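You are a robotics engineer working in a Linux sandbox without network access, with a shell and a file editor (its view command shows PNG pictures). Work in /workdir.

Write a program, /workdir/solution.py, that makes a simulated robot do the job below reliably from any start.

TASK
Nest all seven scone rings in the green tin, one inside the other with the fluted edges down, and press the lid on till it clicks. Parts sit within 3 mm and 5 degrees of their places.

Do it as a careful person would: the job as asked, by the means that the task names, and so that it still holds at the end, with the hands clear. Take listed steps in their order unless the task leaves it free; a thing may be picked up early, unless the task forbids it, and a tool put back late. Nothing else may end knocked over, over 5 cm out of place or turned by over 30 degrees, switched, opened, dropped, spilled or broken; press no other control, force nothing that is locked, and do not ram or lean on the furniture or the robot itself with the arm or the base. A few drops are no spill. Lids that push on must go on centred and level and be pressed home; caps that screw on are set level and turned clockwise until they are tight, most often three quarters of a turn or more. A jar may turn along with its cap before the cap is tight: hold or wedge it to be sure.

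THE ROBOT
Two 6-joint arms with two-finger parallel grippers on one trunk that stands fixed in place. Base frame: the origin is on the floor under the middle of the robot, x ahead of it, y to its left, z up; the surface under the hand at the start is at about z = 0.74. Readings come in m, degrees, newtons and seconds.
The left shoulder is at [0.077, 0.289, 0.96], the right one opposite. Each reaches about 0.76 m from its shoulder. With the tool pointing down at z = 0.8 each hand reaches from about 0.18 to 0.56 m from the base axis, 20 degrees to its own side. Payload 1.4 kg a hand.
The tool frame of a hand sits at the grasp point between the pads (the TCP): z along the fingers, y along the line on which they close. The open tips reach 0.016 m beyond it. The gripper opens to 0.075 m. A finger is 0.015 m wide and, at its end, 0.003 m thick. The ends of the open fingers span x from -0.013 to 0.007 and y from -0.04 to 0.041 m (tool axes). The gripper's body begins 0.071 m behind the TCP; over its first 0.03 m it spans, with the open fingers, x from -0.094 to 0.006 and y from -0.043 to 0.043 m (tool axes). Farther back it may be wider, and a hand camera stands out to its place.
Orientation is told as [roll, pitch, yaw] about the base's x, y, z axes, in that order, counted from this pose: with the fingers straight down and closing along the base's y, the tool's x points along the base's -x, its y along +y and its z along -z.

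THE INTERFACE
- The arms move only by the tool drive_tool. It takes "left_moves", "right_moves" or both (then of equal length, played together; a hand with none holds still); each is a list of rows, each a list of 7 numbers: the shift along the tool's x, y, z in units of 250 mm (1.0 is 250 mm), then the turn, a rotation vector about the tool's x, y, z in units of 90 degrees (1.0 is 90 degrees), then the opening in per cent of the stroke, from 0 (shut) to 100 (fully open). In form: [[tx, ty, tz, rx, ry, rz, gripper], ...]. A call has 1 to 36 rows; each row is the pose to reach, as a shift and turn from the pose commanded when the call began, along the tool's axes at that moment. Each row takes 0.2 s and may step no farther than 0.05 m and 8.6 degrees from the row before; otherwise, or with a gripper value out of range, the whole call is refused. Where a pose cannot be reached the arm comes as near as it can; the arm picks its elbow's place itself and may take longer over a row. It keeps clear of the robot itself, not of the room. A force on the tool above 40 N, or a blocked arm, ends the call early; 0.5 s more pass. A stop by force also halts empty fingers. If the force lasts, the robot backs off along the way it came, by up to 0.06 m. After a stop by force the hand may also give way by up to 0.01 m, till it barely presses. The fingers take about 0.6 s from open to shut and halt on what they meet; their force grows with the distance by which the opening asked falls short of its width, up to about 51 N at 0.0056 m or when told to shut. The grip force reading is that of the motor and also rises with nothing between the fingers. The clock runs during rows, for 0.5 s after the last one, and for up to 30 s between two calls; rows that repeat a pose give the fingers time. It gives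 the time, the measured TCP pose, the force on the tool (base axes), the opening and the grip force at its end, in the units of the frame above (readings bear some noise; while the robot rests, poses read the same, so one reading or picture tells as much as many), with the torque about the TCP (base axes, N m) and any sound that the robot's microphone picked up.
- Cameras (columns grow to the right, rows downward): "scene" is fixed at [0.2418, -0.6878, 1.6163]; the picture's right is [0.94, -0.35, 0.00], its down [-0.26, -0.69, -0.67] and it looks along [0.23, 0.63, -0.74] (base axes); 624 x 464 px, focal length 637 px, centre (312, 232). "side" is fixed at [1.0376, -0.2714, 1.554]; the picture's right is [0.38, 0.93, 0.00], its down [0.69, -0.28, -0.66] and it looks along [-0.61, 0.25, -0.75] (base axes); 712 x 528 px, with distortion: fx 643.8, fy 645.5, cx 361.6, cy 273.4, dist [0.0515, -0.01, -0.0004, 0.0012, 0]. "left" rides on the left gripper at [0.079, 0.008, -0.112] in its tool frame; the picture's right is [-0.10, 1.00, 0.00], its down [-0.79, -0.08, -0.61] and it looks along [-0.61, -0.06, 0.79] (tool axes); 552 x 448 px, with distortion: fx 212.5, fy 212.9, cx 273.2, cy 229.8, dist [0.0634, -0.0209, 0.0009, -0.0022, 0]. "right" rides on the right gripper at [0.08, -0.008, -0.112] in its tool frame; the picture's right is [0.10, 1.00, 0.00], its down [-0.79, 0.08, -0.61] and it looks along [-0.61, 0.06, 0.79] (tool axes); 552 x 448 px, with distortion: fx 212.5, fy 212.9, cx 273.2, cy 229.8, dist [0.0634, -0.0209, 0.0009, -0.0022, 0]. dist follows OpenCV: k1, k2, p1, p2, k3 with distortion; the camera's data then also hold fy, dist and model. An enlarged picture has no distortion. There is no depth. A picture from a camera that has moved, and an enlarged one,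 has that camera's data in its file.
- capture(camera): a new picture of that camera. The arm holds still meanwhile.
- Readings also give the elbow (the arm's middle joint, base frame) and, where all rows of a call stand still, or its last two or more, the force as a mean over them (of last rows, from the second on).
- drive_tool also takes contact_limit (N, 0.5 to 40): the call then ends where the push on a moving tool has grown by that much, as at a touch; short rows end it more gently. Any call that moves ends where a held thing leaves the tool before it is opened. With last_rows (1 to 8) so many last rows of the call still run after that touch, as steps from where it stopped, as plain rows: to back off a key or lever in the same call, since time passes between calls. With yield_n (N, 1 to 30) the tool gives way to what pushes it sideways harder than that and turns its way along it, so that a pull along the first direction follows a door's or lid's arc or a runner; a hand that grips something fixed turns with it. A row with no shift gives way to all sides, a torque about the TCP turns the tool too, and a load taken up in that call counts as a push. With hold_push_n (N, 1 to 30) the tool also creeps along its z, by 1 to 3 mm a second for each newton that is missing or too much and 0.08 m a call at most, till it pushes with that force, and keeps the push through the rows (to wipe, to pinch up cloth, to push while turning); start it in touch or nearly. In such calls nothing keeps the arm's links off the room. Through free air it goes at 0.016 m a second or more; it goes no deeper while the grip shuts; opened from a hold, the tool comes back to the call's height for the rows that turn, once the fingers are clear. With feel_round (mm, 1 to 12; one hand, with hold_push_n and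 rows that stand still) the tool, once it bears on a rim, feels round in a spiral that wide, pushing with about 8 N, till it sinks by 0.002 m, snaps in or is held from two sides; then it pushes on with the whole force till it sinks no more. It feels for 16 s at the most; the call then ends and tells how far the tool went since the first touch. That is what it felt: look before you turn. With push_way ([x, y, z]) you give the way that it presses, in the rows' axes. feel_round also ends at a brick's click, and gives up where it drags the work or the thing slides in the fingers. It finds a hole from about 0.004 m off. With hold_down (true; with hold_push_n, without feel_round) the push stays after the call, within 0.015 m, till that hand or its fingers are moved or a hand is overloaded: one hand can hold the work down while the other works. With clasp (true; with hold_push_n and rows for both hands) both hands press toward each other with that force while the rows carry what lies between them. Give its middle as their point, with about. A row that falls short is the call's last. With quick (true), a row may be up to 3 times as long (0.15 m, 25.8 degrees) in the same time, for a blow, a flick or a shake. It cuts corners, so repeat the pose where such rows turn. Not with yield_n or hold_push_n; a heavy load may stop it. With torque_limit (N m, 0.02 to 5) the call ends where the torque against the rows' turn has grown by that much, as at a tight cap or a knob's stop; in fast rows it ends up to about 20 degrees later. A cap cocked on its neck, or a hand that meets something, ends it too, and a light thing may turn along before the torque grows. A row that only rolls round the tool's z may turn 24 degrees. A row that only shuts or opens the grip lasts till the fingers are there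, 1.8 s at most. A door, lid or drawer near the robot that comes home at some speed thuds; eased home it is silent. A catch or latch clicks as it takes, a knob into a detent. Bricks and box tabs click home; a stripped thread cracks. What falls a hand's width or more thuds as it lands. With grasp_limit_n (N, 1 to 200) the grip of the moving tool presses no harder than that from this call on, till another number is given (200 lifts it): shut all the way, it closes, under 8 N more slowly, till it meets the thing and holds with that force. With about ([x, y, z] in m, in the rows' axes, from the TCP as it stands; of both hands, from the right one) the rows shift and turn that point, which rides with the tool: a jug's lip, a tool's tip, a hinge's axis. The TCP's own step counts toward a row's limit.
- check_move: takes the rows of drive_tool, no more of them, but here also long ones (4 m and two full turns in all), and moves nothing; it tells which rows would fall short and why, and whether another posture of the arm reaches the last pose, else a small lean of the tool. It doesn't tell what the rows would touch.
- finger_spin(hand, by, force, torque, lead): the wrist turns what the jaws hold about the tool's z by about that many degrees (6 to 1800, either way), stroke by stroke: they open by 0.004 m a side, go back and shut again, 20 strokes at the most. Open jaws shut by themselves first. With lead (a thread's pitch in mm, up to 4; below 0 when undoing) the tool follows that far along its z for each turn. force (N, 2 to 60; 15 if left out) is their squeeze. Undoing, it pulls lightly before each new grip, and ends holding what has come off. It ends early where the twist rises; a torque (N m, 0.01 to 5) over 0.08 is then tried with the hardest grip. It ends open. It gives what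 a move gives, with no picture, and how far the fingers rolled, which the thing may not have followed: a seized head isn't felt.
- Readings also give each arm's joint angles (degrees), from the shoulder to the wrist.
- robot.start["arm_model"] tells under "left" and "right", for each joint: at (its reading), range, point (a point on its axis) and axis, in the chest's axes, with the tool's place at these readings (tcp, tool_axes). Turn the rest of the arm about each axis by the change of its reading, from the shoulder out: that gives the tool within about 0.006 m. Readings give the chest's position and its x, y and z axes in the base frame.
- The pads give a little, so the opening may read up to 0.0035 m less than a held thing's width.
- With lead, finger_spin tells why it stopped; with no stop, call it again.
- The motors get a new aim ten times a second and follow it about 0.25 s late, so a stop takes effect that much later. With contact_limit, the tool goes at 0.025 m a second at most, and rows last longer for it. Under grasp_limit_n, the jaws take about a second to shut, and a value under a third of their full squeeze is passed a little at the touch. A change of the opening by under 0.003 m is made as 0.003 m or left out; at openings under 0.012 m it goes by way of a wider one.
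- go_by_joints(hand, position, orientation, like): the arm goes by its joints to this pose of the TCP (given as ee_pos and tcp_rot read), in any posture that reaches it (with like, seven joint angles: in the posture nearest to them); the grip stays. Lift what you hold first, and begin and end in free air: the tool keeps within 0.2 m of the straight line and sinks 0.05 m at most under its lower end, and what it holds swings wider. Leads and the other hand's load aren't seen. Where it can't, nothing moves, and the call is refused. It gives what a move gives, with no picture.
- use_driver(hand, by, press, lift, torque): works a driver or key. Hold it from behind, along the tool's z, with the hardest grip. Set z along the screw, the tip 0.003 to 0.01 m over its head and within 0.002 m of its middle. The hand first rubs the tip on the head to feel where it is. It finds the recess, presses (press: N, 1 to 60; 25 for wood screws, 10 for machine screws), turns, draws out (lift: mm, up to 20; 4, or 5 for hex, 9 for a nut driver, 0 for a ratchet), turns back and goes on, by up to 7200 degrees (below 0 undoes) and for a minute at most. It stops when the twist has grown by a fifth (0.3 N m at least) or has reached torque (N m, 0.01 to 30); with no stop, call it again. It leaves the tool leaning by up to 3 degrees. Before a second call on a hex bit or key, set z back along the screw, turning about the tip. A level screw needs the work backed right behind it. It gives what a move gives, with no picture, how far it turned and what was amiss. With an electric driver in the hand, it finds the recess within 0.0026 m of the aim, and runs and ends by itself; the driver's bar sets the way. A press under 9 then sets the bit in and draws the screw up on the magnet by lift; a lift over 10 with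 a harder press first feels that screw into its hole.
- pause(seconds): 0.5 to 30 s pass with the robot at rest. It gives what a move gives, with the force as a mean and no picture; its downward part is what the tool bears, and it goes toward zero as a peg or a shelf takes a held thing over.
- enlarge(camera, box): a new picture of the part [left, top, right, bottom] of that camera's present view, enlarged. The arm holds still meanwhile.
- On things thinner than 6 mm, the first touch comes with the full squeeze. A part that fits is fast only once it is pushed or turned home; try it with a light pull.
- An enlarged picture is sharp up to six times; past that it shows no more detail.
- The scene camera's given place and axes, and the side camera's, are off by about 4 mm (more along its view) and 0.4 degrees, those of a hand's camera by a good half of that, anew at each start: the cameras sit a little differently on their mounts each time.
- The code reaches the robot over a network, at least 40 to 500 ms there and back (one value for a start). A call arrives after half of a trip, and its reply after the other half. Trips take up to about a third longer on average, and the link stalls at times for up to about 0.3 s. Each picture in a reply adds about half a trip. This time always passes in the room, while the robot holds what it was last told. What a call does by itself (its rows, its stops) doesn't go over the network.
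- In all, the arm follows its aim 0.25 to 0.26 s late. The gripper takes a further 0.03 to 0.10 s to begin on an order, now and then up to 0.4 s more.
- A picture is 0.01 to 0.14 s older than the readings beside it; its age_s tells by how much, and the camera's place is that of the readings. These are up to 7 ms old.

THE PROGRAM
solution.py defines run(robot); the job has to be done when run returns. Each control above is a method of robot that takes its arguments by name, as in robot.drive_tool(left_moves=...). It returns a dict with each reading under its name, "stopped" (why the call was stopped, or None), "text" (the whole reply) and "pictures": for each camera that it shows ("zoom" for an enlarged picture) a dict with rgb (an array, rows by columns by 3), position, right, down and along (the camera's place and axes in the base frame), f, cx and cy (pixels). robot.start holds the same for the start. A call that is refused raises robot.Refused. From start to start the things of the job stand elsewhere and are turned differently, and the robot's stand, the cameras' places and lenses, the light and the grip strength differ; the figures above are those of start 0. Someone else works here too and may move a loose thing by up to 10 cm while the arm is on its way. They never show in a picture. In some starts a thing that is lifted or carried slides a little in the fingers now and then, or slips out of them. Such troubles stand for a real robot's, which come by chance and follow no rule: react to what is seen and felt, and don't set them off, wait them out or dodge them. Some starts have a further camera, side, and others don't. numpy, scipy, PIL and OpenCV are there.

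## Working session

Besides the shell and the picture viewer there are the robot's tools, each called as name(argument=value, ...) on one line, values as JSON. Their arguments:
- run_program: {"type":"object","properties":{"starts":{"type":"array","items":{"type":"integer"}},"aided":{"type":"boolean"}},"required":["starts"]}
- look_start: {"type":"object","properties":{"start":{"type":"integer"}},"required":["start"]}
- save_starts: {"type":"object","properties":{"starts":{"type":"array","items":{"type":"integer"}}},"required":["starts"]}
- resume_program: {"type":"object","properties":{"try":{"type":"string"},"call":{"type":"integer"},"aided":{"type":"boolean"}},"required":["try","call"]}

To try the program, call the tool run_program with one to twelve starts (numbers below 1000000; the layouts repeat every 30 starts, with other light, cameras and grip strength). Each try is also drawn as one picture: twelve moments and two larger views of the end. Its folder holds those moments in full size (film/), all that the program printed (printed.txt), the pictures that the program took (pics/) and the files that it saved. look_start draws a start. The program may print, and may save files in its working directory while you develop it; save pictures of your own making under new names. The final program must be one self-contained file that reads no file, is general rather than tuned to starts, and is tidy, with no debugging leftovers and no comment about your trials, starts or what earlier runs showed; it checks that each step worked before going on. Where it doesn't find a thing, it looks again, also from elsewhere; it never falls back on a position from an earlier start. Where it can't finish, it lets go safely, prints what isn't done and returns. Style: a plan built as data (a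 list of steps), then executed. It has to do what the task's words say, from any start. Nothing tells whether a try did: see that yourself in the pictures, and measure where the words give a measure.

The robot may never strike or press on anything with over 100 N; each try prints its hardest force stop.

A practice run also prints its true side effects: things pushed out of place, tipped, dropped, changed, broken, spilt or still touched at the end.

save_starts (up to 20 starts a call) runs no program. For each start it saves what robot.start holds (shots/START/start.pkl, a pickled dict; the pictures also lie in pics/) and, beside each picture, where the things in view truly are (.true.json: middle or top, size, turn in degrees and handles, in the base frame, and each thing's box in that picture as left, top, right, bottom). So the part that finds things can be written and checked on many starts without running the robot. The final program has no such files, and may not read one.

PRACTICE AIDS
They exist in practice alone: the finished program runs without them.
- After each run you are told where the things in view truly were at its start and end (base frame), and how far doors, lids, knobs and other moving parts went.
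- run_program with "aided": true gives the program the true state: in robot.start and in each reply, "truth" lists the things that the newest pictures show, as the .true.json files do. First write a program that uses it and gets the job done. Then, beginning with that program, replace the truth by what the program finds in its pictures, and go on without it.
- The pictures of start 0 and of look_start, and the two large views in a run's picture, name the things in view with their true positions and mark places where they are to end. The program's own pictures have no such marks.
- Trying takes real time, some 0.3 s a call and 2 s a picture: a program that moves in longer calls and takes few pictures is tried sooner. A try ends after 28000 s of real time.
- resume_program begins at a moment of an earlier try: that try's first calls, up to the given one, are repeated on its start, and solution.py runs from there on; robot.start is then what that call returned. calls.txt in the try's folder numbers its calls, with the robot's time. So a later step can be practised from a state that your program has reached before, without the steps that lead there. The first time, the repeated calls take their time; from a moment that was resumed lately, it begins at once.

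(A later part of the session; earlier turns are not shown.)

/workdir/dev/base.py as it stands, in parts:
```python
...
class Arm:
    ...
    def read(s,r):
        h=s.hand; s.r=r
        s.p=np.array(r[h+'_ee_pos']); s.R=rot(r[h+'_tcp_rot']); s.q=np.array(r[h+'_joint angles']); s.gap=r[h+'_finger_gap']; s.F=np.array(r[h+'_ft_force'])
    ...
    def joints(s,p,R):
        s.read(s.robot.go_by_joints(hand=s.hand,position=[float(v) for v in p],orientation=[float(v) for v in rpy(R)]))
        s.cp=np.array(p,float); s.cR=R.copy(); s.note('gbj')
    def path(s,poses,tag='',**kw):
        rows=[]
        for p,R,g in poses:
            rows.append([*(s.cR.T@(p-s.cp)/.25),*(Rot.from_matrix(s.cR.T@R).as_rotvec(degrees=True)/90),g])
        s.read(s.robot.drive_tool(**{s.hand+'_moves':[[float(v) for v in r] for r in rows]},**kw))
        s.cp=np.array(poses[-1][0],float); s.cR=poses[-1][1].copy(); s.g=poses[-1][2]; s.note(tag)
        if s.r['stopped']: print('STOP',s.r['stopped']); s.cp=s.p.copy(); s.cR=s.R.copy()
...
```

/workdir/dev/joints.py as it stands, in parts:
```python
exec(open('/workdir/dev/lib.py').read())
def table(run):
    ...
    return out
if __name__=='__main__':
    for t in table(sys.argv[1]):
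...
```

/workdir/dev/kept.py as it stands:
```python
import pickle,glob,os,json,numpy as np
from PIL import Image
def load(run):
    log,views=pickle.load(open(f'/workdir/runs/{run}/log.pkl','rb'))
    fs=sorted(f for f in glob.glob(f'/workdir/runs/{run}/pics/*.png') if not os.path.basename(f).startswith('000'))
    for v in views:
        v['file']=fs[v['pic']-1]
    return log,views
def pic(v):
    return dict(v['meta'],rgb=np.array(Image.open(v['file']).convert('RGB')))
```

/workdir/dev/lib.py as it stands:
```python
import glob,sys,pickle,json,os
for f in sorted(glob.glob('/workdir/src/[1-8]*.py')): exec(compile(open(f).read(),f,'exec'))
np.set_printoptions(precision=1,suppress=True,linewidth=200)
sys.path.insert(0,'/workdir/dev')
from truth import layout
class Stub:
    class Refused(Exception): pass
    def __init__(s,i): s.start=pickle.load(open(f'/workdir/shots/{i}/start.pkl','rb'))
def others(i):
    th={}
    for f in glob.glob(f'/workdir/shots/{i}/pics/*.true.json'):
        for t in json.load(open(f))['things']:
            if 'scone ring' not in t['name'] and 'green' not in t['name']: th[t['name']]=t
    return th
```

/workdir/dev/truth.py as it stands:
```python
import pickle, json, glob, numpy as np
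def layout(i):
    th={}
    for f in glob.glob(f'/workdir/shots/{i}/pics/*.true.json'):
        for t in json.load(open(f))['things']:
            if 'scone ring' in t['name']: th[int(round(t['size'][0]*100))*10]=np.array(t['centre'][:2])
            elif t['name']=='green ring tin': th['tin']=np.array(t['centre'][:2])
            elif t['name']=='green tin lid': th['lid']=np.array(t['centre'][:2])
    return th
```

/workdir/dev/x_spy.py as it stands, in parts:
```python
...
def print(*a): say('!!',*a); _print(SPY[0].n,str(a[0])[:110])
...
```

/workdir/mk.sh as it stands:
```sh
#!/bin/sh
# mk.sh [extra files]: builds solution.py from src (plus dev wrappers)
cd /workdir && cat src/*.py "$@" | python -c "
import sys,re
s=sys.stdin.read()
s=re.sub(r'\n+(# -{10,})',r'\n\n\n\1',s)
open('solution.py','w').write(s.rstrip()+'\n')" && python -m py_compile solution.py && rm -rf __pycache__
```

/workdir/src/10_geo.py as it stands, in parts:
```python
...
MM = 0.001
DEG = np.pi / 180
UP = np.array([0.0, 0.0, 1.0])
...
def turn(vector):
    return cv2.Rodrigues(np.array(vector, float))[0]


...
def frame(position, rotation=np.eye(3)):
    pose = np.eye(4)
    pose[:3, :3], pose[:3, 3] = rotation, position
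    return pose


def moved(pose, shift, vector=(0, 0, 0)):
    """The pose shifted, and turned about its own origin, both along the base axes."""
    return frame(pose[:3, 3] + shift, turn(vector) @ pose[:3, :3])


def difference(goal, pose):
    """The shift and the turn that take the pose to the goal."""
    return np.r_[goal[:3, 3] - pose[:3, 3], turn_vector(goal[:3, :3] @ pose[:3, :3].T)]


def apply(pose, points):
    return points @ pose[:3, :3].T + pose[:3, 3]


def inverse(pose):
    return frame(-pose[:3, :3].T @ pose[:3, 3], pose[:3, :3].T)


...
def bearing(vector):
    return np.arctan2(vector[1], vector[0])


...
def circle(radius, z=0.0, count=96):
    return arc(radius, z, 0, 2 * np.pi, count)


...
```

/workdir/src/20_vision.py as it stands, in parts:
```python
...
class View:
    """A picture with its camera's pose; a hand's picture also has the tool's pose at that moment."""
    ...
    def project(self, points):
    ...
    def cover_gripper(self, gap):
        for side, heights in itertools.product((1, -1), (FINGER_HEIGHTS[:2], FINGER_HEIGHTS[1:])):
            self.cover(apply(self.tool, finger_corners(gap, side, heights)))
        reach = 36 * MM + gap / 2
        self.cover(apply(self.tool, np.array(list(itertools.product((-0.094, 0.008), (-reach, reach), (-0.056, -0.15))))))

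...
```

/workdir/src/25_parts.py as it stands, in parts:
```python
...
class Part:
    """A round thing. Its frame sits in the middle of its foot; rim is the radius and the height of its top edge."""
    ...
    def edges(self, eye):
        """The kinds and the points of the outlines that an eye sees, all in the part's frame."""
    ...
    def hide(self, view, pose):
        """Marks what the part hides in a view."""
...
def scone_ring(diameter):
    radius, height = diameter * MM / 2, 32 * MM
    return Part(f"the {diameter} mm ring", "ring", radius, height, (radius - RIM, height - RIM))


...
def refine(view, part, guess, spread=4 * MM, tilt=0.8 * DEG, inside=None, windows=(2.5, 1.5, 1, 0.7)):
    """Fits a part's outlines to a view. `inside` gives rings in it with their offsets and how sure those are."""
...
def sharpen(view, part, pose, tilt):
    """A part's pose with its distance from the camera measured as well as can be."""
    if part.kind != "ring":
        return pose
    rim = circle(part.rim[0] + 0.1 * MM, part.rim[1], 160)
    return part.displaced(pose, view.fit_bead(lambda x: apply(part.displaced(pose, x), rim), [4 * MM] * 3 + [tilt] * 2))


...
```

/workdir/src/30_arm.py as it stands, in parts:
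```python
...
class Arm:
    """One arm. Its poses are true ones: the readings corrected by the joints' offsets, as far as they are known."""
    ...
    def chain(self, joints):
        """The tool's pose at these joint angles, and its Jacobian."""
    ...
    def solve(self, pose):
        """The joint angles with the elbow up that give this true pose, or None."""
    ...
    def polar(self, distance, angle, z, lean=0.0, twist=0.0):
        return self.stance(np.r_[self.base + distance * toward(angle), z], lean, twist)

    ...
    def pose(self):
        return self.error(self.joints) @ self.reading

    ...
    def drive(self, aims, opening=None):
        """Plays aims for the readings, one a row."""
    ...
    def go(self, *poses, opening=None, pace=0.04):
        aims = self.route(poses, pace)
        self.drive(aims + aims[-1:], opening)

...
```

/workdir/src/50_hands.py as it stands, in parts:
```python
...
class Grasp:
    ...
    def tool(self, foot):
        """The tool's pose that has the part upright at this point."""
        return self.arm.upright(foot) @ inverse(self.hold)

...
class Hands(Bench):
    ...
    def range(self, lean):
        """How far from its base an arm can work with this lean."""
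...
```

```bash
cd /workdir; cat > tmp/j3.py <<'E'
import sys,pickle,numpy as np
np.set_printoptions(precision=2,suppress=True,linewidth=200)
for run,dist,tags in ((74,.40,('single1','single3')),):
    O=[o for o in pickle.load(open(f'/workdir/runs/021_start{run}/fric.pkl','rb')) if o['dist']==dist]
    q0=O[0]['q']-O[0]['da']; r0=O[0]['read']
    for o in O:
        if o['tag'] in tags: print(o['tag'][-1],'aim',(o['q']-q0)[1:4],'read',(o['read']-r0)[1:4],'miss',(o['miss'][:3]*1000).round(1),(o['miss'][3:]*57.3).round(1))
for run in (74,60,73):
  for dist in (.545,.48,.4):
    O=[o for o in pickle.load(open(f'/workdir/runs/021_start{run}/fric.pkl','rb')) if o['dist']==dist and o['tag']=='random']
    M=np.array([o['miss'] for o in O])*[1000,1000,1000,57.3,57.3,57.3]
    E=np.array([o['q']-o['read'] for o in O]); S=np.array([np.tanh(o['da']/.3) for o in O]); D=np.array([o['da'] for o in O])
    A=np.c_[S,np.ones(len(S))]; c=np.linalg.lstsq(A,E,rcond=None)[0]
    print(run,dist,'miss sd',M.std(0),'| e sd',E.std(0),'band',np.diag(c),'resid',(E-A@c).std(0))
E
python tmp/j3.py
```

```text
1 aim [1. 0. 0.] read [ 1.4 -0.7  0.3] miss [-1.1  1.8 -2. ] [-0.2  0.1  0.3]
1 aim [1.3 0.  0. ] read [ 1.9 -0.8  0.5] miss [ 0.   0.6 -0.9] [ 0.  -0.1  0.1]
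1 aim [1.6 0.  0. ] read [ 1.9 -0.6  0.1] miss [-0.9 -0.  -2.1] [-0.2  0.4  0.1]
1 aim [1.75 0.   0.  ] read [ 2.3 -0.8  0.5] miss [-0.4  0.6 -1.3] [-0.   0.   0.1]
1 aim [1.9 0.  0. ] read [ 2.3 -0.8  0.5] miss [-1.   0.8 -2.3] [-0.1  0.2  0.1]
1 aim [2.05 0.   0.  ] read [ 2.3 -0.7  0.3] miss [-1.4  0.4 -2.9] [-0.2  0.4  0.1]
1 aim [2.2 0.  0. ] read [ 2.6 -0.7  0.6] miss [-0.1  1.2 -1.7] [-0.   0.1  0.1]
1 aim [2.2 0.  0. ] read [ 2.6 -0.7  0.6] miss [-0.1  1.1 -1.8] [-0.   0.1  0.1]
1 aim [1.9 0.  0. ] read [ 2.6 -0.8  0.6] miss [0.3 0.6 0.1] [ 0.1 -0.2  0.1]
1 aim [1.6 0.  0. ] read [ 2.5 -0.7  0.5] miss [0.7 1.  1.7] [ 0.2 -0.4  0. ]
1 aim [1.3 0.  0. ] read [ 2.4 -0.6  0.1] miss [0.5 0.9 3. ] [ 0.1 -0.3  0. ]
1 aim [1. 0. 0.] read [ 2.3 -0.6  0.2] miss [0.6 1.  4.5] [ 0.3 -0.5  0. ]
1 aim [0.85 0.   0.  ] read [ 2.2 -0.7  0.3] miss [1.4 0.6 4.3] [ 0.3 -0.7 -0.1]
1 aim [0.7 0.  0. ] read [ 2.3 -0.8  0.5] miss [1.3 0.8 5.1] [ 0.4 -0.8 -0.1]
1 aim [0.55 0.   0.  ] read [ 1.9 -0.8  0.4] miss [0.8 0.2 3.6] [ 0.2 -0.5  0. ]
1 aim [0.4 0.  0. ] read [ 1.9 -0.9  0.5] miss [0.9 1.2 4.7] [ 0.3 -0.7  0.1]
1 aim [0.4 0.  0. ] read [ 1.9 -0.9  0.5] miss [1.1 0.8 4.7] [ 0.3 -0.7  0.1]
1 aim [-0.6  0.   0. ] read [ 0.5 -0.9  0.3] miss [-0.1  0.   2.1] [ 0.  -0.3  0.1]
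1 aim [0. 0. 0.] read [ 0.5 -0.7  0.3] miss [-0.5 -0.2 -1.3] [-0.   0.1  0. ]
3 aim [0. 0. 1.] read [ 0.8 -0.6  1. ] miss [-0.4 -0.9  0.7] [0.  0.1 0. ]
3 aim [0.  0.  1.3] read [ 0.8 -0.6  1.6] miss [0.4 0.2 0.8] [ 0.  -0.1  0.1]
3 aim [0.  0.  1.6] read [ 0.7 -0.6  1.6] miss [-0.8 -0.1  0.6] [-0.1  0.2  0.1]
3 aim [0.   0.   1.75] read [ 0.8 -0.5  1.6] miss [-1.  -0.3  1.1] [-0.1  0.2  0.1]
3 aim [0.  0.  1.9] read [ 0.7 -0.4  1.6] miss [-0.7 -0.9  1.5] [-0.1  0.3  0. ]
3 aim [0.   0.   2.05] read [ 0.8 -0.5  2.3] miss [0.5 0.2 1.4] [ 0.2 -0.1  0. ]
3 aim [0.  0.  2.2] read [ 0.8 -0.6  2.4] miss [0.1 0.2 1.3] [ 0.1 -0.   0. ]
3 aim [0.  0.  2.2] read [ 0.8 -0.6  2.4] miss [0.1 0.2 1.2] [ 0.1 -0.   0. ]
3 aim [0.  0.  1.9] read [ 0.7 -0.7  2.2] miss [0.5 0.1 0.4] [-0.  -0.1  0.1]
3 aim [0.  0.  1.6] read [ 0.8 -0.9  2.4] miss [ 0.5  0.7 -0.5] [ 0.1 -0.3  0.1]
3 aim [0.  0.  1.3] read [ 0.8 -0.7  1.5] miss [-0.4 -0.3  0.5] [-0.   0.1  0. ]
3 aim [0. 0. 1.] read [ 0.8 -0.8  1.4] miss [0.4 0.2 0.5] [ 0.1 -0.2  0.1]
3 aim [0.   0.   0.85] read [ 0.8 -1.   1.5] miss [ 0.3  0.2 -0.2] [ 0.1 -0.2  0.1]
3 aim [0.  0.  0.7] read [ 0.8 -0.9  1.3] miss [ 0.1  0.4 -0.4] [ 0.1 -0.2  0.1]
3 aim [0.   0.   0.55] read [ 0.8 -0.9  1.3] miss [ 0.7  0.8 -0.3] [ 0.1 -0.3  0.1]
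3 aim [0.  0.  0.4] read [ 0.8 -0.6  0.6] miss [-0.1  1.   1.1] [ 0.  -0.1  0.2]
3 aim [0.  0.  0.4] read [ 0.8 -0.6  0.6] miss [0.2 0.1 0.9] [ 0.  -0.1  0.1]
3 aim [ 0.   0.  -0.6] read [ 0.8 -0.7  0. ] miss [1.5 0.8 0.6] [ 0.3 -0.3  0.1]
3 aim [0. 0. 0.] read [ 0.7 -0.6  0.1] miss [-0.5  0.1  0.2] [-0.   0.1  0.2]
74 0.545 miss sd [0.83 1.41 2.57 0.23 0.3  0.19] | e sd [0.15 0.32 0.47 0.34 0.25 0.15] band [0.14 0.26 0.02 0.14 0.22 0.13] resid [0.09 0.23 0.45 0.31 0.15 0.1 ]
74 0.48 miss sd [1.13 1.14 2.86 0.24 0.36 0.19] | e sd [0.14 0.36 0.37 0.35 0.21 0.17] band [ 0.12  0.32 -0.01  0.23  0.17  0.17] resid [0.1  0.22 0.35 0.26 0.14 0.1 ]
74 0.4 miss sd [1.13 1.22 2.15 0.27 0.42 0.21] | e sd [0.14 0.35 0.22 0.24 0.23 0.17] band [0.13 0.36 0.1  0.14 0.24 0.13] resid [0.08 0.16 0.18 0.18 0.13 0.13]
60 0.545 miss sd [1.01 1.39 2.62 0.27 0.3  0.22] | e sd [0.15 0.33 0.63 0.42 0.27 0.18] band [0.13 0.27 0.   0.16 0.24 0.18] resid [0.1  0.24 0.6  0.39 0.17 0.12]
60 0.48 miss sd [1.14 1.36 2.69 0.27 0.34 0.24] | e sd [0.17 0.36 0.4  0.29 0.24 0.2 ] band [0.13 0.32 0.1  0.16 0.24 0.19] resid [0.12 0.23 0.38 0.25 0.13 0.13]
60 0.4 miss sd [1.31 1.34 2.05 0.3  0.42 0.21] | e sd [0.15 0.33 0.26 0.31 0.28 0.18] band [0.13 0.32 0.1  0.25 0.28 0.15] resid [0.11 0.17 0.23 0.2  0.17 0.13]
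73 0.545 miss sd [0.94 1.57 2.91 0.25 0.3  0.25] | e sd [0.17 0.32 0.63 0.42 0.26 0.2 ] band [ 0.15  0.25 -0.05  0.2   0.24  0.21] resid [0.11 0.23 0.59 0.39 0.15 0.12]
73 0.48 miss sd [1.06 1.25 2.56 0.25 0.31 0.22] | e sd [0.14 0.34 0.4  0.3  0.24 0.19] band [0.11 0.31 0.05 0.13 0.23 0.18] resid [0.1  0.2  0.37 0.25 0.13 0.12]
73 0.4 miss sd [1.18 1.24 2.16 0.27 0.37 0.25] | e sd [0.15 0.35 0.23 0.26 0.23 0.2 ] band [0.12 0.36 0.07 0.13 0.23 0.17] resid [0.1  0.17 0.22 0.22 0.13 0.14]
```

```bash
cd /workdir; cat > dev/x_fric2.py <<'E'

import pickle
def run(robot):
    try: run2(robot)
    except Exception as e: print(repr(e))
def run2(robot):
    rng=np.random.default_rng(1); out=[]
    arms={n:Arm(robot,n) for n in ('left','right')}
    arms['left'].go(arms['left'].polar(.2,0,.96))
    name,dist,lean,ang='right',0.545,22,15
    arm=arms[name]
    p=arm.polar(dist,ang*DEG,0.86,lean*DEG)
    arm.go(arm.polar(.35,ang*DEG,.93,lean*DEG),p,opening=0); p=arm.aim
    q=arm.solve(p); fix=inverse(arm.chain(q)[0])@p
    def step(dq,rows,tag,hold=0,tiny=0):
        nonlocal q
        aims=[arm.chain(q+dq*DEG*k/rows)[0]@fix for k in range(1,rows+1)]
        q=q+dq*DEG; before=arm.reading
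        arm.drive(aims+[moved(aims[-1],UP*tiny*((hold-1-k)%2)) for k in range(hold)])
        J=arm.chain(q)[1]
        out.append(dict(arm=name,dist=dist,tag=tag,rows=rows,hold=hold,da=dq,q=q/DEG,read=arm.joints/DEG,e=np.linalg.solve(J,difference(arm.aim,arm.reading))/DEG,
            dq=np.linalg.solve(J,difference(arm.reading,before))/DEG,miss=difference(arm.aim,arm.reading),J=J,force=arm.force))
    q0=q.copy()
    for i in range(12): step(np.eye(6)[1]*.003,2,'tiny')
    for i in range(6): step(np.zeros(6),2,'zero')
    for i in range(14): step(np.array([0,.3,2,-2.3,0,0])*(-1)**i,2,'cycle')
    for i in range(14): step(np.array([0,1.5,-3,1.5,0,0])*(-1)**i,2,'cycle2')
    for tag,rows,hold,tiny in (('hold',2,4,0),('jitter',2,4,2e-5),('one',1,0,0)):
        for i in range(36):
            step(np.clip((q0-q)/DEG*.6+rng.normal(size=6)*[.6,.8,1.2,1.2,.6,.6],-2.2,2.2),rows,tag,hold,tiny)
    pickle.dump(out,open('fric.pkl','wb'))
E
./mk.sh dev/x_fric2.py
```

```text
(no output)
```

run_program(starts=[74], aided=true)

```text
start 74: the program ran to its end; ended at 222 s after 156 calls; force stops 0; side effects: none; picture: runs/022_start74/film.png
truly, at the start (base frame, m): green ring tin middle [0.577, -0.123, 0.76], turned 19.0 degrees; fluted scone ring middle [0.431, -0.156, 0.756], turned 60.0 degrees; fluted scone ring middle [0.486, -0.002, 0.756], turned -67.0 degrees; fluted scone ring middle [0.317, -0.052, 0.756], turned -79.0 degrees; fluted scone ring middle [0.352, 0.033, 0.756], turned -24.0 degrees; fluted scone ring middle [0.527, -0.265, 0.756], turned -55.0 degrees; fluted scone ring middle [0.369, 0.234, 0.756], turned 155.0 degrees; fluted scone ring middle [0.324, -0.28, 0.756], turned -93.0 degrees; green tin lid middle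 [0.653, 0.226, 0.757], turned -90.0 degrees
truly, at the end (base frame, m): green ring tin middle [0.577, -0.123, 0.76], turned 19.0 degrees; fluted scone ring middle [0.431, -0.156, 0.756], turned 60.0 degrees; fluted scone ring middle [0.486, -0.002, 0.756], turned -67.0 degrees; fluted scone ring middle [0.317, -0.052, 0.756], turned -79.0 degrees; fluted scone ring middle [0.352, 0.033, 0.756], turned -24.0 degrees; fluted scone ring middle [0.527, -0.265, 0.756], turned -55.0 degrees; fluted scone ring middle [0.369, 0.234, 0.756], turned 155.0 degrees; fluted scone ring middle [0.324, -0.28, 0.756], turned -93.0 degrees; green tin lid middle [0.653, 0.226, 0.757], turned -90.0 degrees; leaflet middle [0.778, -0.088, 0.873], turned -90.0 degrees
```

```bash
cd /workdir; cat > tmp/j3.py <<'E'
import sys,pickle,numpy as np,glob
np.set_printoptions(precision=2,suppress=True,linewidth=200)
A_=pickle.load(open(sorted(glob.glob('/workdir/runs/*/fric.pkl'))[-1],'rb'))
q0=A_[0]['q']-A_[0]['da']; r0=A_[0]['read']
for o in A_:
    if o['tag'] in ('tiny','zero','cycle','cycle2'): print(o['tag'],(o['read']-r0)[1:4],(o['miss'][:3]*1000).round(1))
for tag in ('hold','jitter','one'):
    O=[o for o in A_ if o['tag']==tag]
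    M=np.array([o['miss'] for o in O])*[1000,1000,1000,57.3,57.3,57.3]
    E=np.array([o['q']-o['read'] for o in O]); S=np.array([np.tanh(o['da']/.3) for o in O]); D=np.array([o['da'] for o in O])
    A=np.c_[S,np.ones(len(S))]; c=np.linalg.lstsq(A,E,rcond=None)[0]
    print(tag,'miss sd',M.std(0),'| e sd',E.std(0),'band',np.diag(c),'resid',(E-A@c).std(0))
E
python tmp/j3.py
```

```text
tiny [0. 0. 0.] [ 0.8 -1.2 -1.2]
tiny [0. 0. 0.] [ 0.8 -1.2 -1.2]
tiny [0. 0. 0.] [ 0.7 -1.2 -1.2]
tiny [0. 0. 0.] [ 0.7 -1.2 -1.3]
tiny [0. 0. 0.] [ 0.7 -1.2 -1.3]
tiny [0. 0. 0.] [ 0.7 -1.2 -1.3]
tiny [0. 0. 0.] [ 0.7 -1.2 -1.4]
tiny [0. 0. 0.] [ 0.6 -1.2 -1.4]
tiny [0. 0. 0.] [ 0.5 -1.2 -1.4]
tiny [0. 0. 0.] [ 0.5 -1.1 -1.4]
tiny [ 0.  -0.1  0. ] [ 0.5 -1.1 -1.5]
tiny [ 0.  -0.1  0. ] [ 0.5 -1.1 -1.5]
zero [ 0.  -0.1  0. ] [ 0.5 -1.1 -1.6]
zero [ 0.  -0.1  0. ] [ 0.5 -1.1 -1.6]
zero [ 0.  -0.1  0. ] [ 0.5 -1.1 -1.6]
zero [ 0.  -0.1  0. ] [ 0.4 -1.1 -1.6]
zero [ 0.  -0.1  0. ] [ 0.4 -1.1 -1.6]
zero [ 0.  -0.1  0. ] [ 0.4 -1.1 -1.6]
cycle [ 0.5  0.5 -1.2] [-0.1 -2.3 -6.1]
cycle [ 0.3 -0.7  0.4] [-0.2  0.2 -1.8]
cycle [ 0.8  0.8 -1.4] [ 0.2  0.1 -2.1]
cycle [ 0.7 -0.7  0.5] [ 1.  -0.2  1.8]
cycle [ 0.8  1.1 -1.5] [ 1.3 -0.4 -0.3]
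cycle [ 0.7 -0.2  0.3] [2.1 0.4 3.8]
cycle [ 0.9  0.9 -1.5] [ 0.2  0.1 -1. ]
cycle [ 0.6 -0.6  0.3] [0.6 0.4 1.8]
cycle [ 0.9  1.2 -1.6] [1.  0.4 0.6]
cycle [ 0.6 -0.4  0.3] [1.2 1.4 2.6]
cycle [ 0.8  0.8 -1.4] [-0.1  0.6 -2.3]
cycle [ 0.6 -0.5  0.4] [0.7 1.1 1.7]
cycle [ 0.9  1.4 -1.7] [1.4 1.3 1.1]
cycle [ 0.6 -1.   0.4] [-0.7  0.3 -0.4]
cycle2 [ 1.7 -3.5  1.6] [-1.3  0.8 -2.4]
cycle2 [ 1.5 -1.3  1.1] [2.1 1.2 6.7]
cycle2 [ 1.5 -3.6  1.7] [-1.2  0.2 -4.5]
cycle2 [ 1.6 -1.4  1.1] [1.8 1.5 6.8]
cycle2 [ 1.6 -4.   1.9] [-1.9  0.5 -5.5]
cycle2 [ 1.5 -1.6  1.3] [1.9 1.1 5.7]
cycle2 [ 1.6 -3.9  1.9] [-1.1  0.3 -4.7]
cycle2 [ 1.5 -1.1  1.2] [3.1 1.7 7.2]
cycle2 [ 1.6 -3.7  1.8] [-1.3  0.6 -4.4]
cycle2 [ 1.5 -1.8  1.3] [1.  1.3 4.4]
cycle2 [ 1.4 -3.1  1.6] [ 0.2  0.8 -2.9]
cycle2 [ 1.2 -0.9  0.9] [2.3 1.5 5.2]
cycle2 [ 1.5 -3.7  1.7] [-1.8  0.3 -5.1]
cycle2 [ 1.5 -1.4  1.1] [1.9 2.1 5.9]
hold miss sd [0.82 1.44 2.55 0.25 0.32 0.21] | e sd [0.15 0.3  0.42 0.3  0.25 0.16] band [0.16 0.27 0.04 0.1  0.28 0.17] resid [0.08 0.22 0.39 0.26 0.13 0.08]
jitter miss sd [0.99 1.43 2.83 0.22 0.36 0.23] | e sd [0.15 0.35 0.39 0.28 0.25 0.17] band [0.14 0.3  0.07 0.18 0.24 0.19] resid [0.09 0.2  0.33 0.22 0.14 0.09]
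one miss sd [1.21 1.76 3.04 0.2  0.37 0.26] | e sd [0.19 0.4  0.62 0.4  0.19 0.17] band [ 0.2   0.35 -0.01  0.1   0.19  0.15] resid [0.09 0.23 0.58 0.37 0.1  0.12]
```

```bash
cd /workdir; cat > dev/stat.py <<'E'
import sys,re,glob,numpy as np
np.set_printoptions(precision=1,suppress=True,linewidth=200)
num=lambda s: np.array([float(x) for x in re.findall(r'-?\d+\.?\d*',s)])
for d in sorted(sum([glob.glob(f'/workdir/runs/{a}*') for a in sys.argv[1:]],[])):
    L=open(d+'/trace.txt').read().split('\n'); cur=None; out=[]
    def flush():
        if cur and errs: out.append('%s@%s:%s%s t%s n%d'%(cur[0],cur[1],np.median(errs[:4],0),'', tilts[0],len(errs)))
    for l in L:
        m=re.search(r'picked (\w+) (\w)\w+ lean (\d+)',l)
        if m: flush(); cur=(m[1],m[2]+m[3]); errs=[]; tilts=[]
        m=re.search(r'err \[(.*?)\] tilt .*/(\w+)',l)
        if m: errs.append(num(m[1])); tilts.append(m[2])
    flush(); print(d[-10:],' '.join(out).replace('[ ','[').replace('  ',' '))
E
python dev/stat.py 019; for s in 69; do echo == $s; grep -v -e learn -e 'sight glance' runs/019_start$s/trace.txt | cut -c1-150 | sed -n '26,48p'; done
```

```text
19_start60 90@r22:[-0.8 -1. -0.1] t0 n11 80@r22:[0.5 -1.9 -0.6] t1 n10 70@r22:[-1.4 -2.2 1. ] t1 n13 60@r22:[1.5 0.9 -1.7] t1 n8 50@r22:[0.7 -0.1 -0.8] t0 n8 40@r22:[0.5 -0.6 -1.2] t1 n12 30@r26:[4.2 0.7 -3. ] t1 n12 lid@r22:[0.3 0.2 -0.4] t0 n6 lid@r24:[0.3 0.6 -0.9] t0 n6
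19_start62 90@r24:[-0.1 -0.3 -0.1] t1 n9 80@l26:[0.2 0.8 0.3] t1 n10 70@l12:[0.6 -0.4 0.1] t0 n7 60@l12:[1.4 -0.5 -0.5] t0 n6 50@l12:[0.8 -0.3 -0.1] t1 n8 40@l12:[1.8 -0.9 -1.6] t0 n7 30@r24:[1.1 0.9 -0.9] t1 n9 lid@l20:[0.6 0.3 -0.5] t1 n7
19_start63 90@r12:[-1.4 -1.  1.6] t0 n8 80@l26:[-0.3 0.2 0.1] t0 n12 70@r20:[-1.7 -1.1 1. ] t3 n7 60@r12:[0.2 0.4 -0.4] t0 n6 50@r12:[0.1 0.8 -0.9] t1 n12 40@r12:[0.4 0.6 -1. ] t1 n11 30@r12:[0.5 0.9 -1.6] t0 n8 lid@l24:[-0.2 -0.2 -0.4] t1 n5
19_start65 90@r12:[-0.2 -0.1 0.8] t1 n10 80@l16:[-0.6 2.  0.2] t1 n14 70@r12:[-0.4 0.2 -0.7] t1 n12 60@r12:[1.1 0.8 -1.6] t1 n12 50@r12:[-0.1 0.1 -0.8] t1 n14 40@l16:[-0.7 0.7 -0.5] t1 n6 40@l16:[0.2 0. -1.4] t2 n19 30@r12:[0.2 0.7 -1.8] t0 n7 lid@l20:[-1.1 0.6 0.6] t1 n8
19_start66 90@l12:[0.1 1.4 0.8] t1 n8 80@l12:[0.1 0.9 0.2] t1 n9 70@l12:[0.6 0.2 0.7] t3 n9 60@l18:[0.3 0.5 -0.1] t1 n11 50@l12:[0.7 -0.4 -1.4] t2 n10 40@l12:[0.6 0.2 -0.4] t1 n6 30@l12:[1.1 -0.3 -1.2] t2 n9 lid@l20:[0.2 0.7 0.6] t0 n6
19_start67 90@r14:[1.9 0.7 1.1] t0 n10 80@r16:[1.1 0.2 -0.5] t1 n12 70@r16:[0.2 -0.3 0.1] t1 n13 60@r14:[2.  0.8 -0.9] t1 n10 50@r14:[0.8 0.8 -0.3] t1 n9 40@l30:[1.5 -2.1 -1.5] t1 n13 30@l30:[1.1 -1.4 -1.1] t1 n13 lid@l30:[-0.5 0.5 0.5] t1 n9
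19_start69 90@r28:[0.4 -0.5 0.4] t1 n13
19_start70 90@r20:[-0.5 0.4 0.2] t1 n7 80@l30:[-0.4 1.1 -0.1] t1 n12 70@r12:[0.6 0.8 -1. ] t1 n10 60@r12:[1.6 1. -1.8] t2 n7 50@r24:[0.7 0.6 -0.3] t1 n11 40@r12:[1.4 1.6 -1.7] t1 n10 30@l30:[1.5 -0.3 -0.9] t1 n9 lid@l30:[0.3 0.8 -0.7] t1 n4
19_start71 90@r12:[-0.6 -0.8 0.6] t1 n8 80@l12:[-0.3 1.2 0.1] t1 n16 80@l12:[1.1 1.4 0.6] t1 n10 70@r12:[-0.1 -0.2 0.3] t1 n9 60@l12:[0.1 0.8 -0.5] t1 n11 50@r12:[0.8 0.4 -0.7] t2 n11 40@r22:[1.3 0.6 -0.8] t1 n7 30@l12:[0.2 0.6 -0.7] t1 n9 lid@l20:[0.6 1.4 0.1] t1 n4
19_start73 90@r12:[-0.9 -0.1 0.2] t1 n13 80@l30:[-0.2 2. -0.3] t1 n7 70@r22:[-1.5 -2.6 -0.1] t1 n10 70@r26:[0.7 -0.3 -1.3] t1 n9
19_start74 90@r20:[-1.3 -0.5 0.5] t1 n14
19_start77 90@r24:[-0.3 -0.1 0. ] t1 n11
== 69
115   tin sup 0.41 z 2.6 tilt [ 0.  -0.6] 90:[ 0.6 -0. ]/[1. 0.](0.68)
118   sight measure 80 sup 0.53 d [-0.2 -3.9  0.3] z 0.3 tilt [ 0.7 -0.5] vs true [ 9.9 -5.5]
120   sight measure 80 sup 0.51 d [0.7 0.2 0.2] z 0.6 tilt [ 0.7 -0.7] vs true [10.1 -5.4]
122   sight measure 80 sup 0.49 d [ 0.5  0.1 -0.5] z -0.2 tilt [ 0.7 -0.4] vs true [10.6 -5.6]
124   sight measure 80 sup 0.52 d [-0.3  1.8  1.1] z 0.3 tilt [ 0.8 -0.4] vs true [10.9 -4.3]
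126   sight measure 80 sup 0.50 d [0.1 0.1 0.1] z 0.0 tilt [ 0.9 -0.4] vs true [11.1 -4.4]
129   sight note_hold 80 sup 0.21 d [-0.2 -0.6  0.5] z 54.7 tilt [0.9 1.5] vs true [13.4 -6. ]
129 !! Could not nest the 80 mm ring: the 80 mm ring does not show between the fingers.
135 put down 80 [350.3 221.5]
140   sight measure 80 sup 0.54 d [ 1.8 -2.   0.8] z 0.8 tilt [ 0.7 -0.1] vs true [11.1 -4.8]
142   sight measure 80 sup 0.51 d [ 0.3 -0.8  0.2] z 0.7 tilt [ 0.7 -0.5] vs true [11.3 -6. ]
144   sight measure 80 sup 0.50 d [0.5 0.7 0.4] z 1.1 tilt [ 0.9 -0.5] vs true [11.6 -5.5]
146   sight measure 80 sup 0.51 d [-0.6  0.9  1.3] z 0.6 tilt [ 0.8 -0.3] vs true [12.3 -6.2]
148   sight measure 80 sup 0.49 d [0.2 1.5 0. ] z 0.6 tilt [ 0.9 -0.4] vs true [12.3 -4.5]
150   sight measure 80 sup 0.51 d [-0.4  0.6  0.6] z 0.4 tilt [ 0.9 -0.2] vs true [12.5 -4.5]
153   sight note_hold 80 sup 0.28 d [0.1 1.4 2.2] z 56.4 tilt [2.1 0.3] vs true [13.  -3.3]
153 !! Could not nest the 80 mm ring: the 80 mm ring does not show between the fingers.
159 put down 80 [351.5 222.4]
164   sight measure 80 sup 0.55 d [ 1.4 -1.6  2.1] z 2.1 tilt [ 1.1 -0.4] vs true [11.9 -4.4]
166   sight measure 80 sup 0.51 d [ 1.1  0.  -0.4] z 0.9 tilt [ 0.8 -0.4] vs true [13.  -5.3]
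168   sight measure 80 sup 0.50 d [ 0.7 -0.6 -0. ] z 0.7 tilt [ 0.8 -0.2] vs true [13.8 -6.2]
170   sight measure 80 sup 0.48 d [-0.7  0.7  1.3] z 1.0 tilt [ 1.  -0.2] vs true [13.7 -6.3]
172   sight measure 80 sup 0.51 d [-0.8  1.   0.8] z 0.5 tilt [ 1.  -0.3] vs true [13.8 -6.2]
```

```bash
cd /workdir; cat > dev/show.py <<'E'
"""show.py run out cols width  tag:call ...  draws kept views with the fit"""
exec(open('/workdir/dev/lib.py').read())
from kept import *
def part_of(k):
    if k=='tin': return Part("the tin", "tin", 51 * MM, 40 * MM, (49.8 * MM, 39.8 * MM))
    if k=='lid': return Part("the lid", "lid", 55 * MM, 33 * MM, (54.5 * MM, 10.5 * MM))
    return scone_ring(k)
def draw(v,w):
    V=View(pic(v),v['pose'],v['tool']); im=V.picture['rgb'][...,::-1].copy()
    if 'found' in v:
        p=part_of(v['k'])
        for kind,pts in p.edges(apply(inverse(v['found']),V.pose[:3,3])):
            for x in V.project(apply(v['found'],pts))[::2]: cv2.circle(im,tuple(x.round().astype(int).tolist()),1,(0,0,255),-1)
    im=cv2.resize(im,(w,w*448//552),interpolation=cv2.INTER_AREA); cv2.putText(im,'%s %d %s'%(v['run'],v['call'],v.get('k','')),(4,14),0,.5,(0,255,255),1)
    return im
if __name__=='__main__':
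    out,cols,w=sys.argv[1],int(sys.argv[2]),int(sys.argv[3]); ims=[]
    for a in sys.argv[4:]:
        run,calls=a.split(':'); log,views=load(run)
        for c in calls.split(','):
            v=[v for v in views if v['call']==int(c)][-1]; v['run']=run[-2:]; ims.append(draw(v,w))
    ims+=[ims[0]*0]*(-len(ims)%cols)
    cv2.imwrite(out,np.vstack([np.hstack(ims[i:i+cols]) for i in range(0,len(ims),cols)]))
E
mv dev/stat.py dev/errs.py; python dev/show.py tmp/a.png 3 520 019_start69:126,129,153 019_start73:140,150,170; grep -v -e learn -e 'sight glance' runs/019_start73/trace.txt | cut -c1-150 | sed -n '52,75p'
```

```text
179 !! Could not nest the 70 mm ring: the right hand does not settle where it should.
186   sight measure 70 sup 0.60 d [-4.6  1.5  1. ] z 1.0 tilt [-0.5 -0.9] vs true [-7.3 11.2]
188   sight measure 70 sup 0.61 d [-0.9 -2.   2.3] z 1.3 tilt [-0.6 -0.8] vs true [-8.1 10.8]
190   sight measure 70 sup 0.63 d [-0.3 -1.5  1.1] z 0.7 tilt [-0.6 -0.9] vs true [-7.9 10.7]
192   sight measure 70 sup 0.60 d [-0.5 -1.7  1.6] z 1.1 tilt [-0.3 -0.9] vs true [-7.9 10. ]
194   sight measure 70 sup 0.60 d [-0.6 -1.7  0.8] z 0.6 tilt [-0.4 -1. ] vs true [-7.8  9.6]
197   sight note_hold 70 sup 0.49 d [1.1 2.9 3.3] z 46.7 tilt [ 1.  -2.3] vs true [-7.3 10.7]
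197 picked 70 right lean 22 gap 1.1 grip_height 22.4 sup 0.49 tilt [ 1.4 -0.8]
200   sight view_tin tin sup 0.37 d [-7.5  5.6 -0.1] z -0.1 tilt [-0.2 -0.2] vs true [-4.4  5.6]
200   tin sup 0.37 z 0.2 tilt [-0.3 -0.5] foot [ 5.5 -4.  61.3] err [-1.3 -2.8  0.3] tilt [0.4 0.1]/1
202   tin sup 0.40 z 0.4 tilt [-0.4 -0.5] foot [ 2.5 -4.2 49.7] err [-1.5 -3.  -0.3] tilt [-0.6 -0. ]/1
204   tin sup 0.40 z 0.3 tilt [-0.4 -0.5] foot [ 0.1 -1.3 45.9] err [-1.9 -2.1 -0.1] tilt [-0.2  0. ]/1
206   tin sup 0.40 z 0.2 tilt [-0.4 -0.6] foot [ 0.4  0.4 39.9] err [-1.5 -2.4 -0.1] tilt [-0.4 -0. ]/1
208   tin sup 0.39 z -0.2 tilt [-0.1 -0.4] foot [ 4.5  1.4 35.5] err [-1.8 -2.6 -0.6] tilt [-1.3 -0.3]/2
210   tin sup 0.39 z -0.6 tilt [-0.2 -0.4] foot [ 5.6  1.8 34.7] err [-0.7 -2.1 -1.3] tilt [-1.4 -0.3]/3
212   tin sup 0.40 z -0.8 tilt [-0.1 -0.4] foot [ 7.3  0.7 33.9] err [-1.  -3.3 -2.1] tilt [-1.3 -0.5]/5
214   tin sup 0.40 z -0.8 tilt [ 0.  -0.3] foot [ 5.9  1.  32.7] err [-1.5 -2.  -2.3] tilt [-1.2 -0.4]/6
216   tin sup 0.40 z -0.9 tilt [ 0.1 -0.2] foot [ 3.6  0.7 31.6] err [-1.6 -2.3 -2.4] tilt [-0.6 -0.2]/8
218   tin sup 0.40 z -1.8 tilt [ 0.1 -0.3] foot [ 2.6 -0.4 27.6] err [-2.7 -3.4 -4.4] tilt [-1.  -0.3]/14
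220 !! Could not nest the 70 mm ring: the 70 mm ring has slipped.
227 put down 70 [473.9  71.7]
234   sight measure 70 sup 0.61 d [-2.5 -0.4  1.7] z 1.7 tilt [-0.6 -0.8] vs true [-7.  11.1]
236   sight measure 70 sup 0.63 d [-1.  -1.9  2. ] z 1.5 tilt [-0.6 -0.7] vs true [-7.7 11.2]
238   sight measure 70 sup 0.64 d [-1.  -1.2  1.5] z 1.7 tilt [-0.5 -0.7] vs true [-8.2 11.1]Traceback (most recent call last):
  File "/workdir/dev/show.py", line 21, in <module>
    v=[v for v in views if v['call']==int(c)][-1]; v['run']=run[-2:]; ims.append(draw(v,w))
      ~~~~~~~~~~~~~~~~~~~~~~~~~~~~~~~~~~~~~~~^^^^
IndexError: list index out of range
```

```bash
cd /workdir; sed -i "s/v=\[v for v in views if v\['call'\]==int(c)\]\[-1\]/v=[v for v in views if v['call']<=int(c)][-1]/" dev/show.py; python dev/show.py tmp/a.png 3 520 019_start69:126,129,153 019_start73:192,197,206
```

```text
(no output)
```

View /workdir/tmp/a.png

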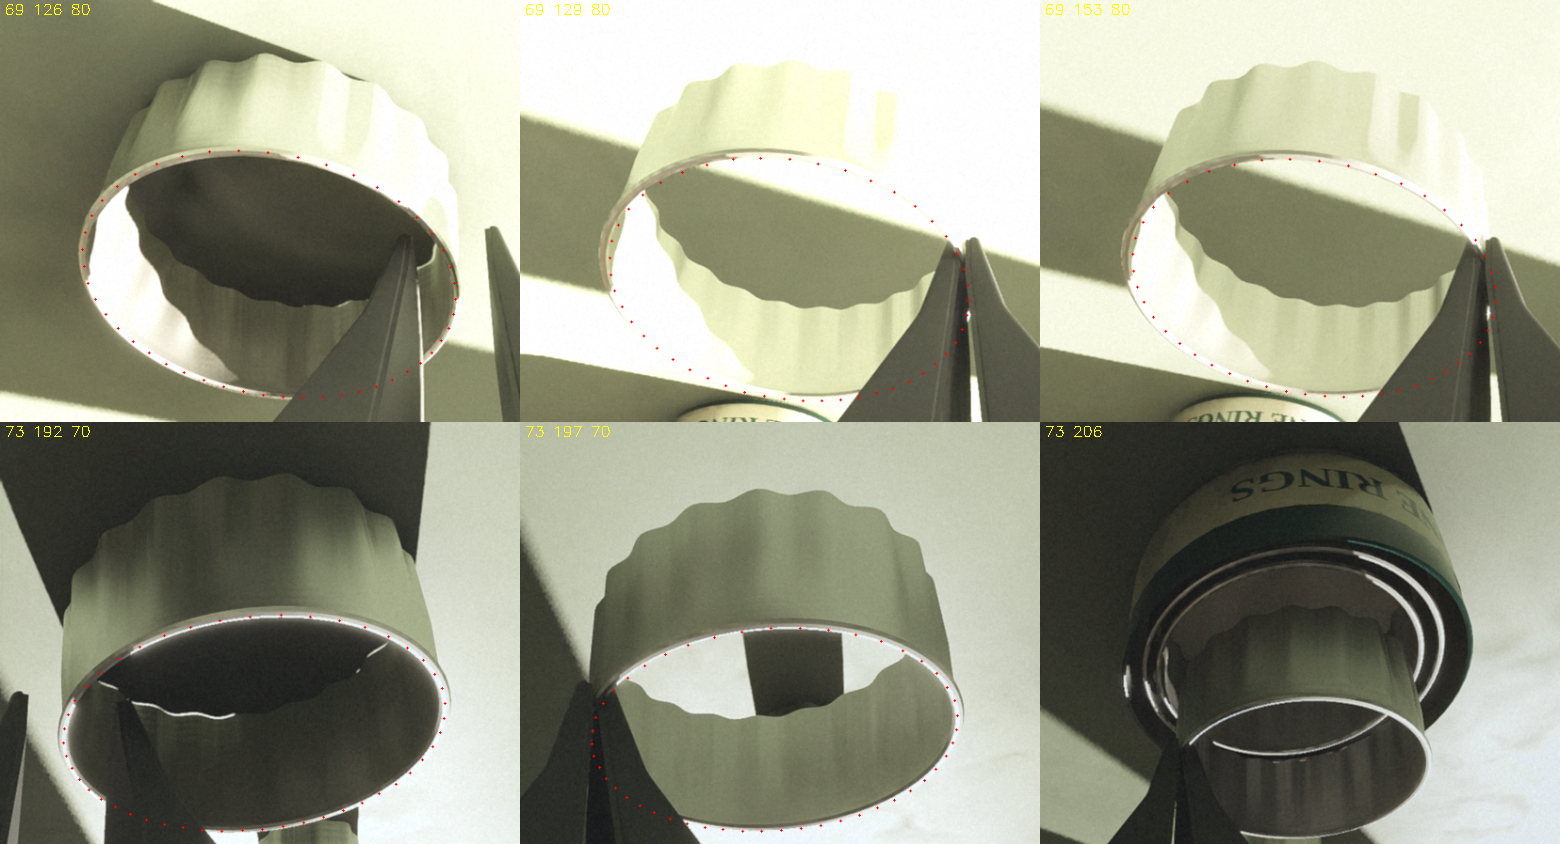

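```bash
cd /workdir
cat > dev/picks.py <<'E'
exec(open('/workdir/dev/lib.py').read())
from kept import *
import re
def part_of(k):
    if k=='tin': return Part("the tin", "tin", 51 * MM, 40 * MM, (49.8 * MM, 39.8 * MM))
    if k=='lid': return Part("the lid", "lid", 55 * MM, 33 * MM, (54.5 * MM, 10.5 * MM))
    return scone_ring(k)
def view_of(v):
    V=View(pic(v),v['pose'],v['tool']); V.cover_gripper(v['gap']); return V
def picks(run):
    """each pick that went to the tin: pre views, hold view, tin views"""
    log,views=load(run); out=[]; gap={v['call']:v['gap'] for v in views if v['tag']=='inspect'}
    for v in views: v['gap']=gap.get(v['call'])
    tr=open(f'/workdir/runs/{run}/trace.txt').read()
    for i,v in enumerate(views):
        if v['tag']!='note_hold' or v['k']=='lid': continue
        pre=[]
        for w in views[:i][::-1]:
            if w['tag']=='measure' and w['k']==v['k']: pre.insert(0,w)
            elif w['tag']!='inspect': break
        tins=[]
        for w in views[i+1:]:
            if w['tag']=='inspect' and w['who']=='measure' and abs(w['gap']-v['gap'])<.002: tins.append(w)
            elif w['tag']=='view_tin': first=w
            else: break
        m=re.search(r'%d picked \w+ (\w+) lean (\d+)'%v['call'],tr)
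        if len(tins)>=3 and m: out.append(dict(run=run,k=v['k'],pre=pre,hold=v,tins=tins,first=first,arm=m[1],lean=int(m[2])))
    return out
RUNS=[os.path.basename(d) for d in sorted(glob.glob('/workdir/runs/01[89]_*'))]
E
cat > tmp/h1.py <<'E'
import sys; sys.path.insert(0,'/workdir/dev')
from picks import *
from multiprocessing import Pool
tin=part_of('tin')
def one(run):
    res=[]
    for p in picks(run):
        ring=part_of(p['k']); h=p['hold']; hold=inverse(h['tool'])@h['found']
        V=view_of(h); hold=inverse(V.tool)@sharpen(V,ring,h['found'],2*DEG)
        tp=p['first']['found']; rows=[]
        for w in p['tins'][:4]:
            V=view_of(w)
            own=sharpen(V,ring,V.tool@hold,2*DEG)
            ring.hide(V,V.tool@hold)
            s=refine(V,tin,frame(tp[:3,3]),3*MM,windows=(4,2.5,1.5,1)); s=refine(V,tin,s.pose,2*MM,windows=(2,1.5,1,.7)); tp=s.pose
            true=np.array(w['truth'][p['k']]['centre'])-w['truth']['tin']['centre']
            rows.append(dict(tin=tp,true=true,own=own,tool=V.tool,tilt=w['truth'][p['k']].get('tilt'),call=w['call']))
        V=view_of(p['pre'][-1]); pre=inverse(V.tool)@sharpen(V,ring,p['pre'][-1]['found'],.8*DEG)
        res.append(dict(run=run,k=p['k'],arm=p['arm'],lean=p['lean'],hold=hold,pre=pre,rows=rows,call=h['call']))
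    return res
if __name__=='__main__':
    R=sum(Pool(2).map(one,RUNS),[]); pickle.dump(R,open('/workdir/tmp/h1.pkl','wb')); print(len(R))
E
time python tmp/h1.py; cat > tmp/h2.py <<'E'
import sys; sys.path.insert(0,'/workdir/dev')
from picks import *
R=pickle.load(open('/workdir/tmp/h1.pkl','rb'))
def err(p,get):
    E=[]
    for r in p['rows']:
        base=np.array([.06,.3 if p['arm']=='left' else -.3]); Z=turn(UP*bearing(r['tin'][:2,3]-base))
        E.append((apply(get(r),UP*.016)-apply(r['tin'],UP*.02)-r['true'])@Z*1000)
    return np.array(E)
if __name__=='__main__':
  for k in (90,80,70,60,50,40,30):
    S=[p for p in R if p['k']==k]
    for name,get in (('hold',lambda p:lambda r:r['tool']@p['hold']),('own ',lambda p:lambda r:r['own']),('pre ',lambda p:lambda r:r['tool']@p['pre'])):
        E=np.array([err(p,get(p)).mean(0) for p in S]); print(k,name,len(S),'mean',E.mean(0),'sd',E.std(0),'radial',E[:,0])
E
python tmp/h2.py
```

```text
0
real	0m1.192s
user	0m1.212s
sys	0m0.163s
/workdir/tmp/h2.py:14: RuntimeWarning: Mean of empty slice.
  E=np.array([err(p,get(p)).mean(0) for p in S]); print(k,name,len(S),'mean',E.mean(0),'sd',E.std(0),'radial',E[:,0])
numpy/_core/_methods.py:144: RuntimeWarning: invalid value encountered in scalar divide
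  ret = ret.dtype.type(ret / rcount)
numpy/_core/_methods.py:222: RuntimeWarning: Degrees of freedom <= 0 for slice
  ret = _var(a, axis=axis, dtype=dtype, out=out, ddof=ddof,
numpy/_core/_methods.py:180: RuntimeWarning: invalid value encountered in divide
  arrmean = um.true_divide(arrmean, div, out=arrmean,
numpy/_core/_methods.py:214: RuntimeWarning: invalid value encountered in scalar divide
  ret = ret.dtype.type(ret / rcount)
Traceback (most recent call last):
  File "/workdir/tmp/h2.py", line 14, in <module>
    E=np.array([err(p,get(p)).mean(0) for p in S]); print(k,name,len(S),'mean',E.mean(0),'sd',E.std(0),'radial',E[:,0])
                                                                                                                ~^^^^^
IndexError: too many indices for array: array is 1-dimensional, but 2 were indexed
```

```bash
cd /workdir; python - <<'E'
import sys; sys.path.insert(0,'/workdir/dev')
from kept import *
log,views=load('019_start62')
print([(v['call'],v['tag'],v.get('who')) for v in views if 76<v['call']<100])
E
```

```text
[(77, 'inspect', 'measure'), (77, 'measure', None), (79, 'inspect', 'measure'), (79, 'measure', None), (82, 'inspect', 'pick'), (82, 'note_hold', None), (84, 'inspect', 'view_tin'), (84, 'view_tin', None), (86, 'inspect', 'view_tin'), (88, 'inspect', 'view_tin'), (90, 'inspect', 'view_tin'), (92, 'inspect', 'view_tin'), (94, 'inspect', 'view_tin'), (96, 'inspect', 'view_tin'), (98, 'inspect', 'view_tin')]
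```

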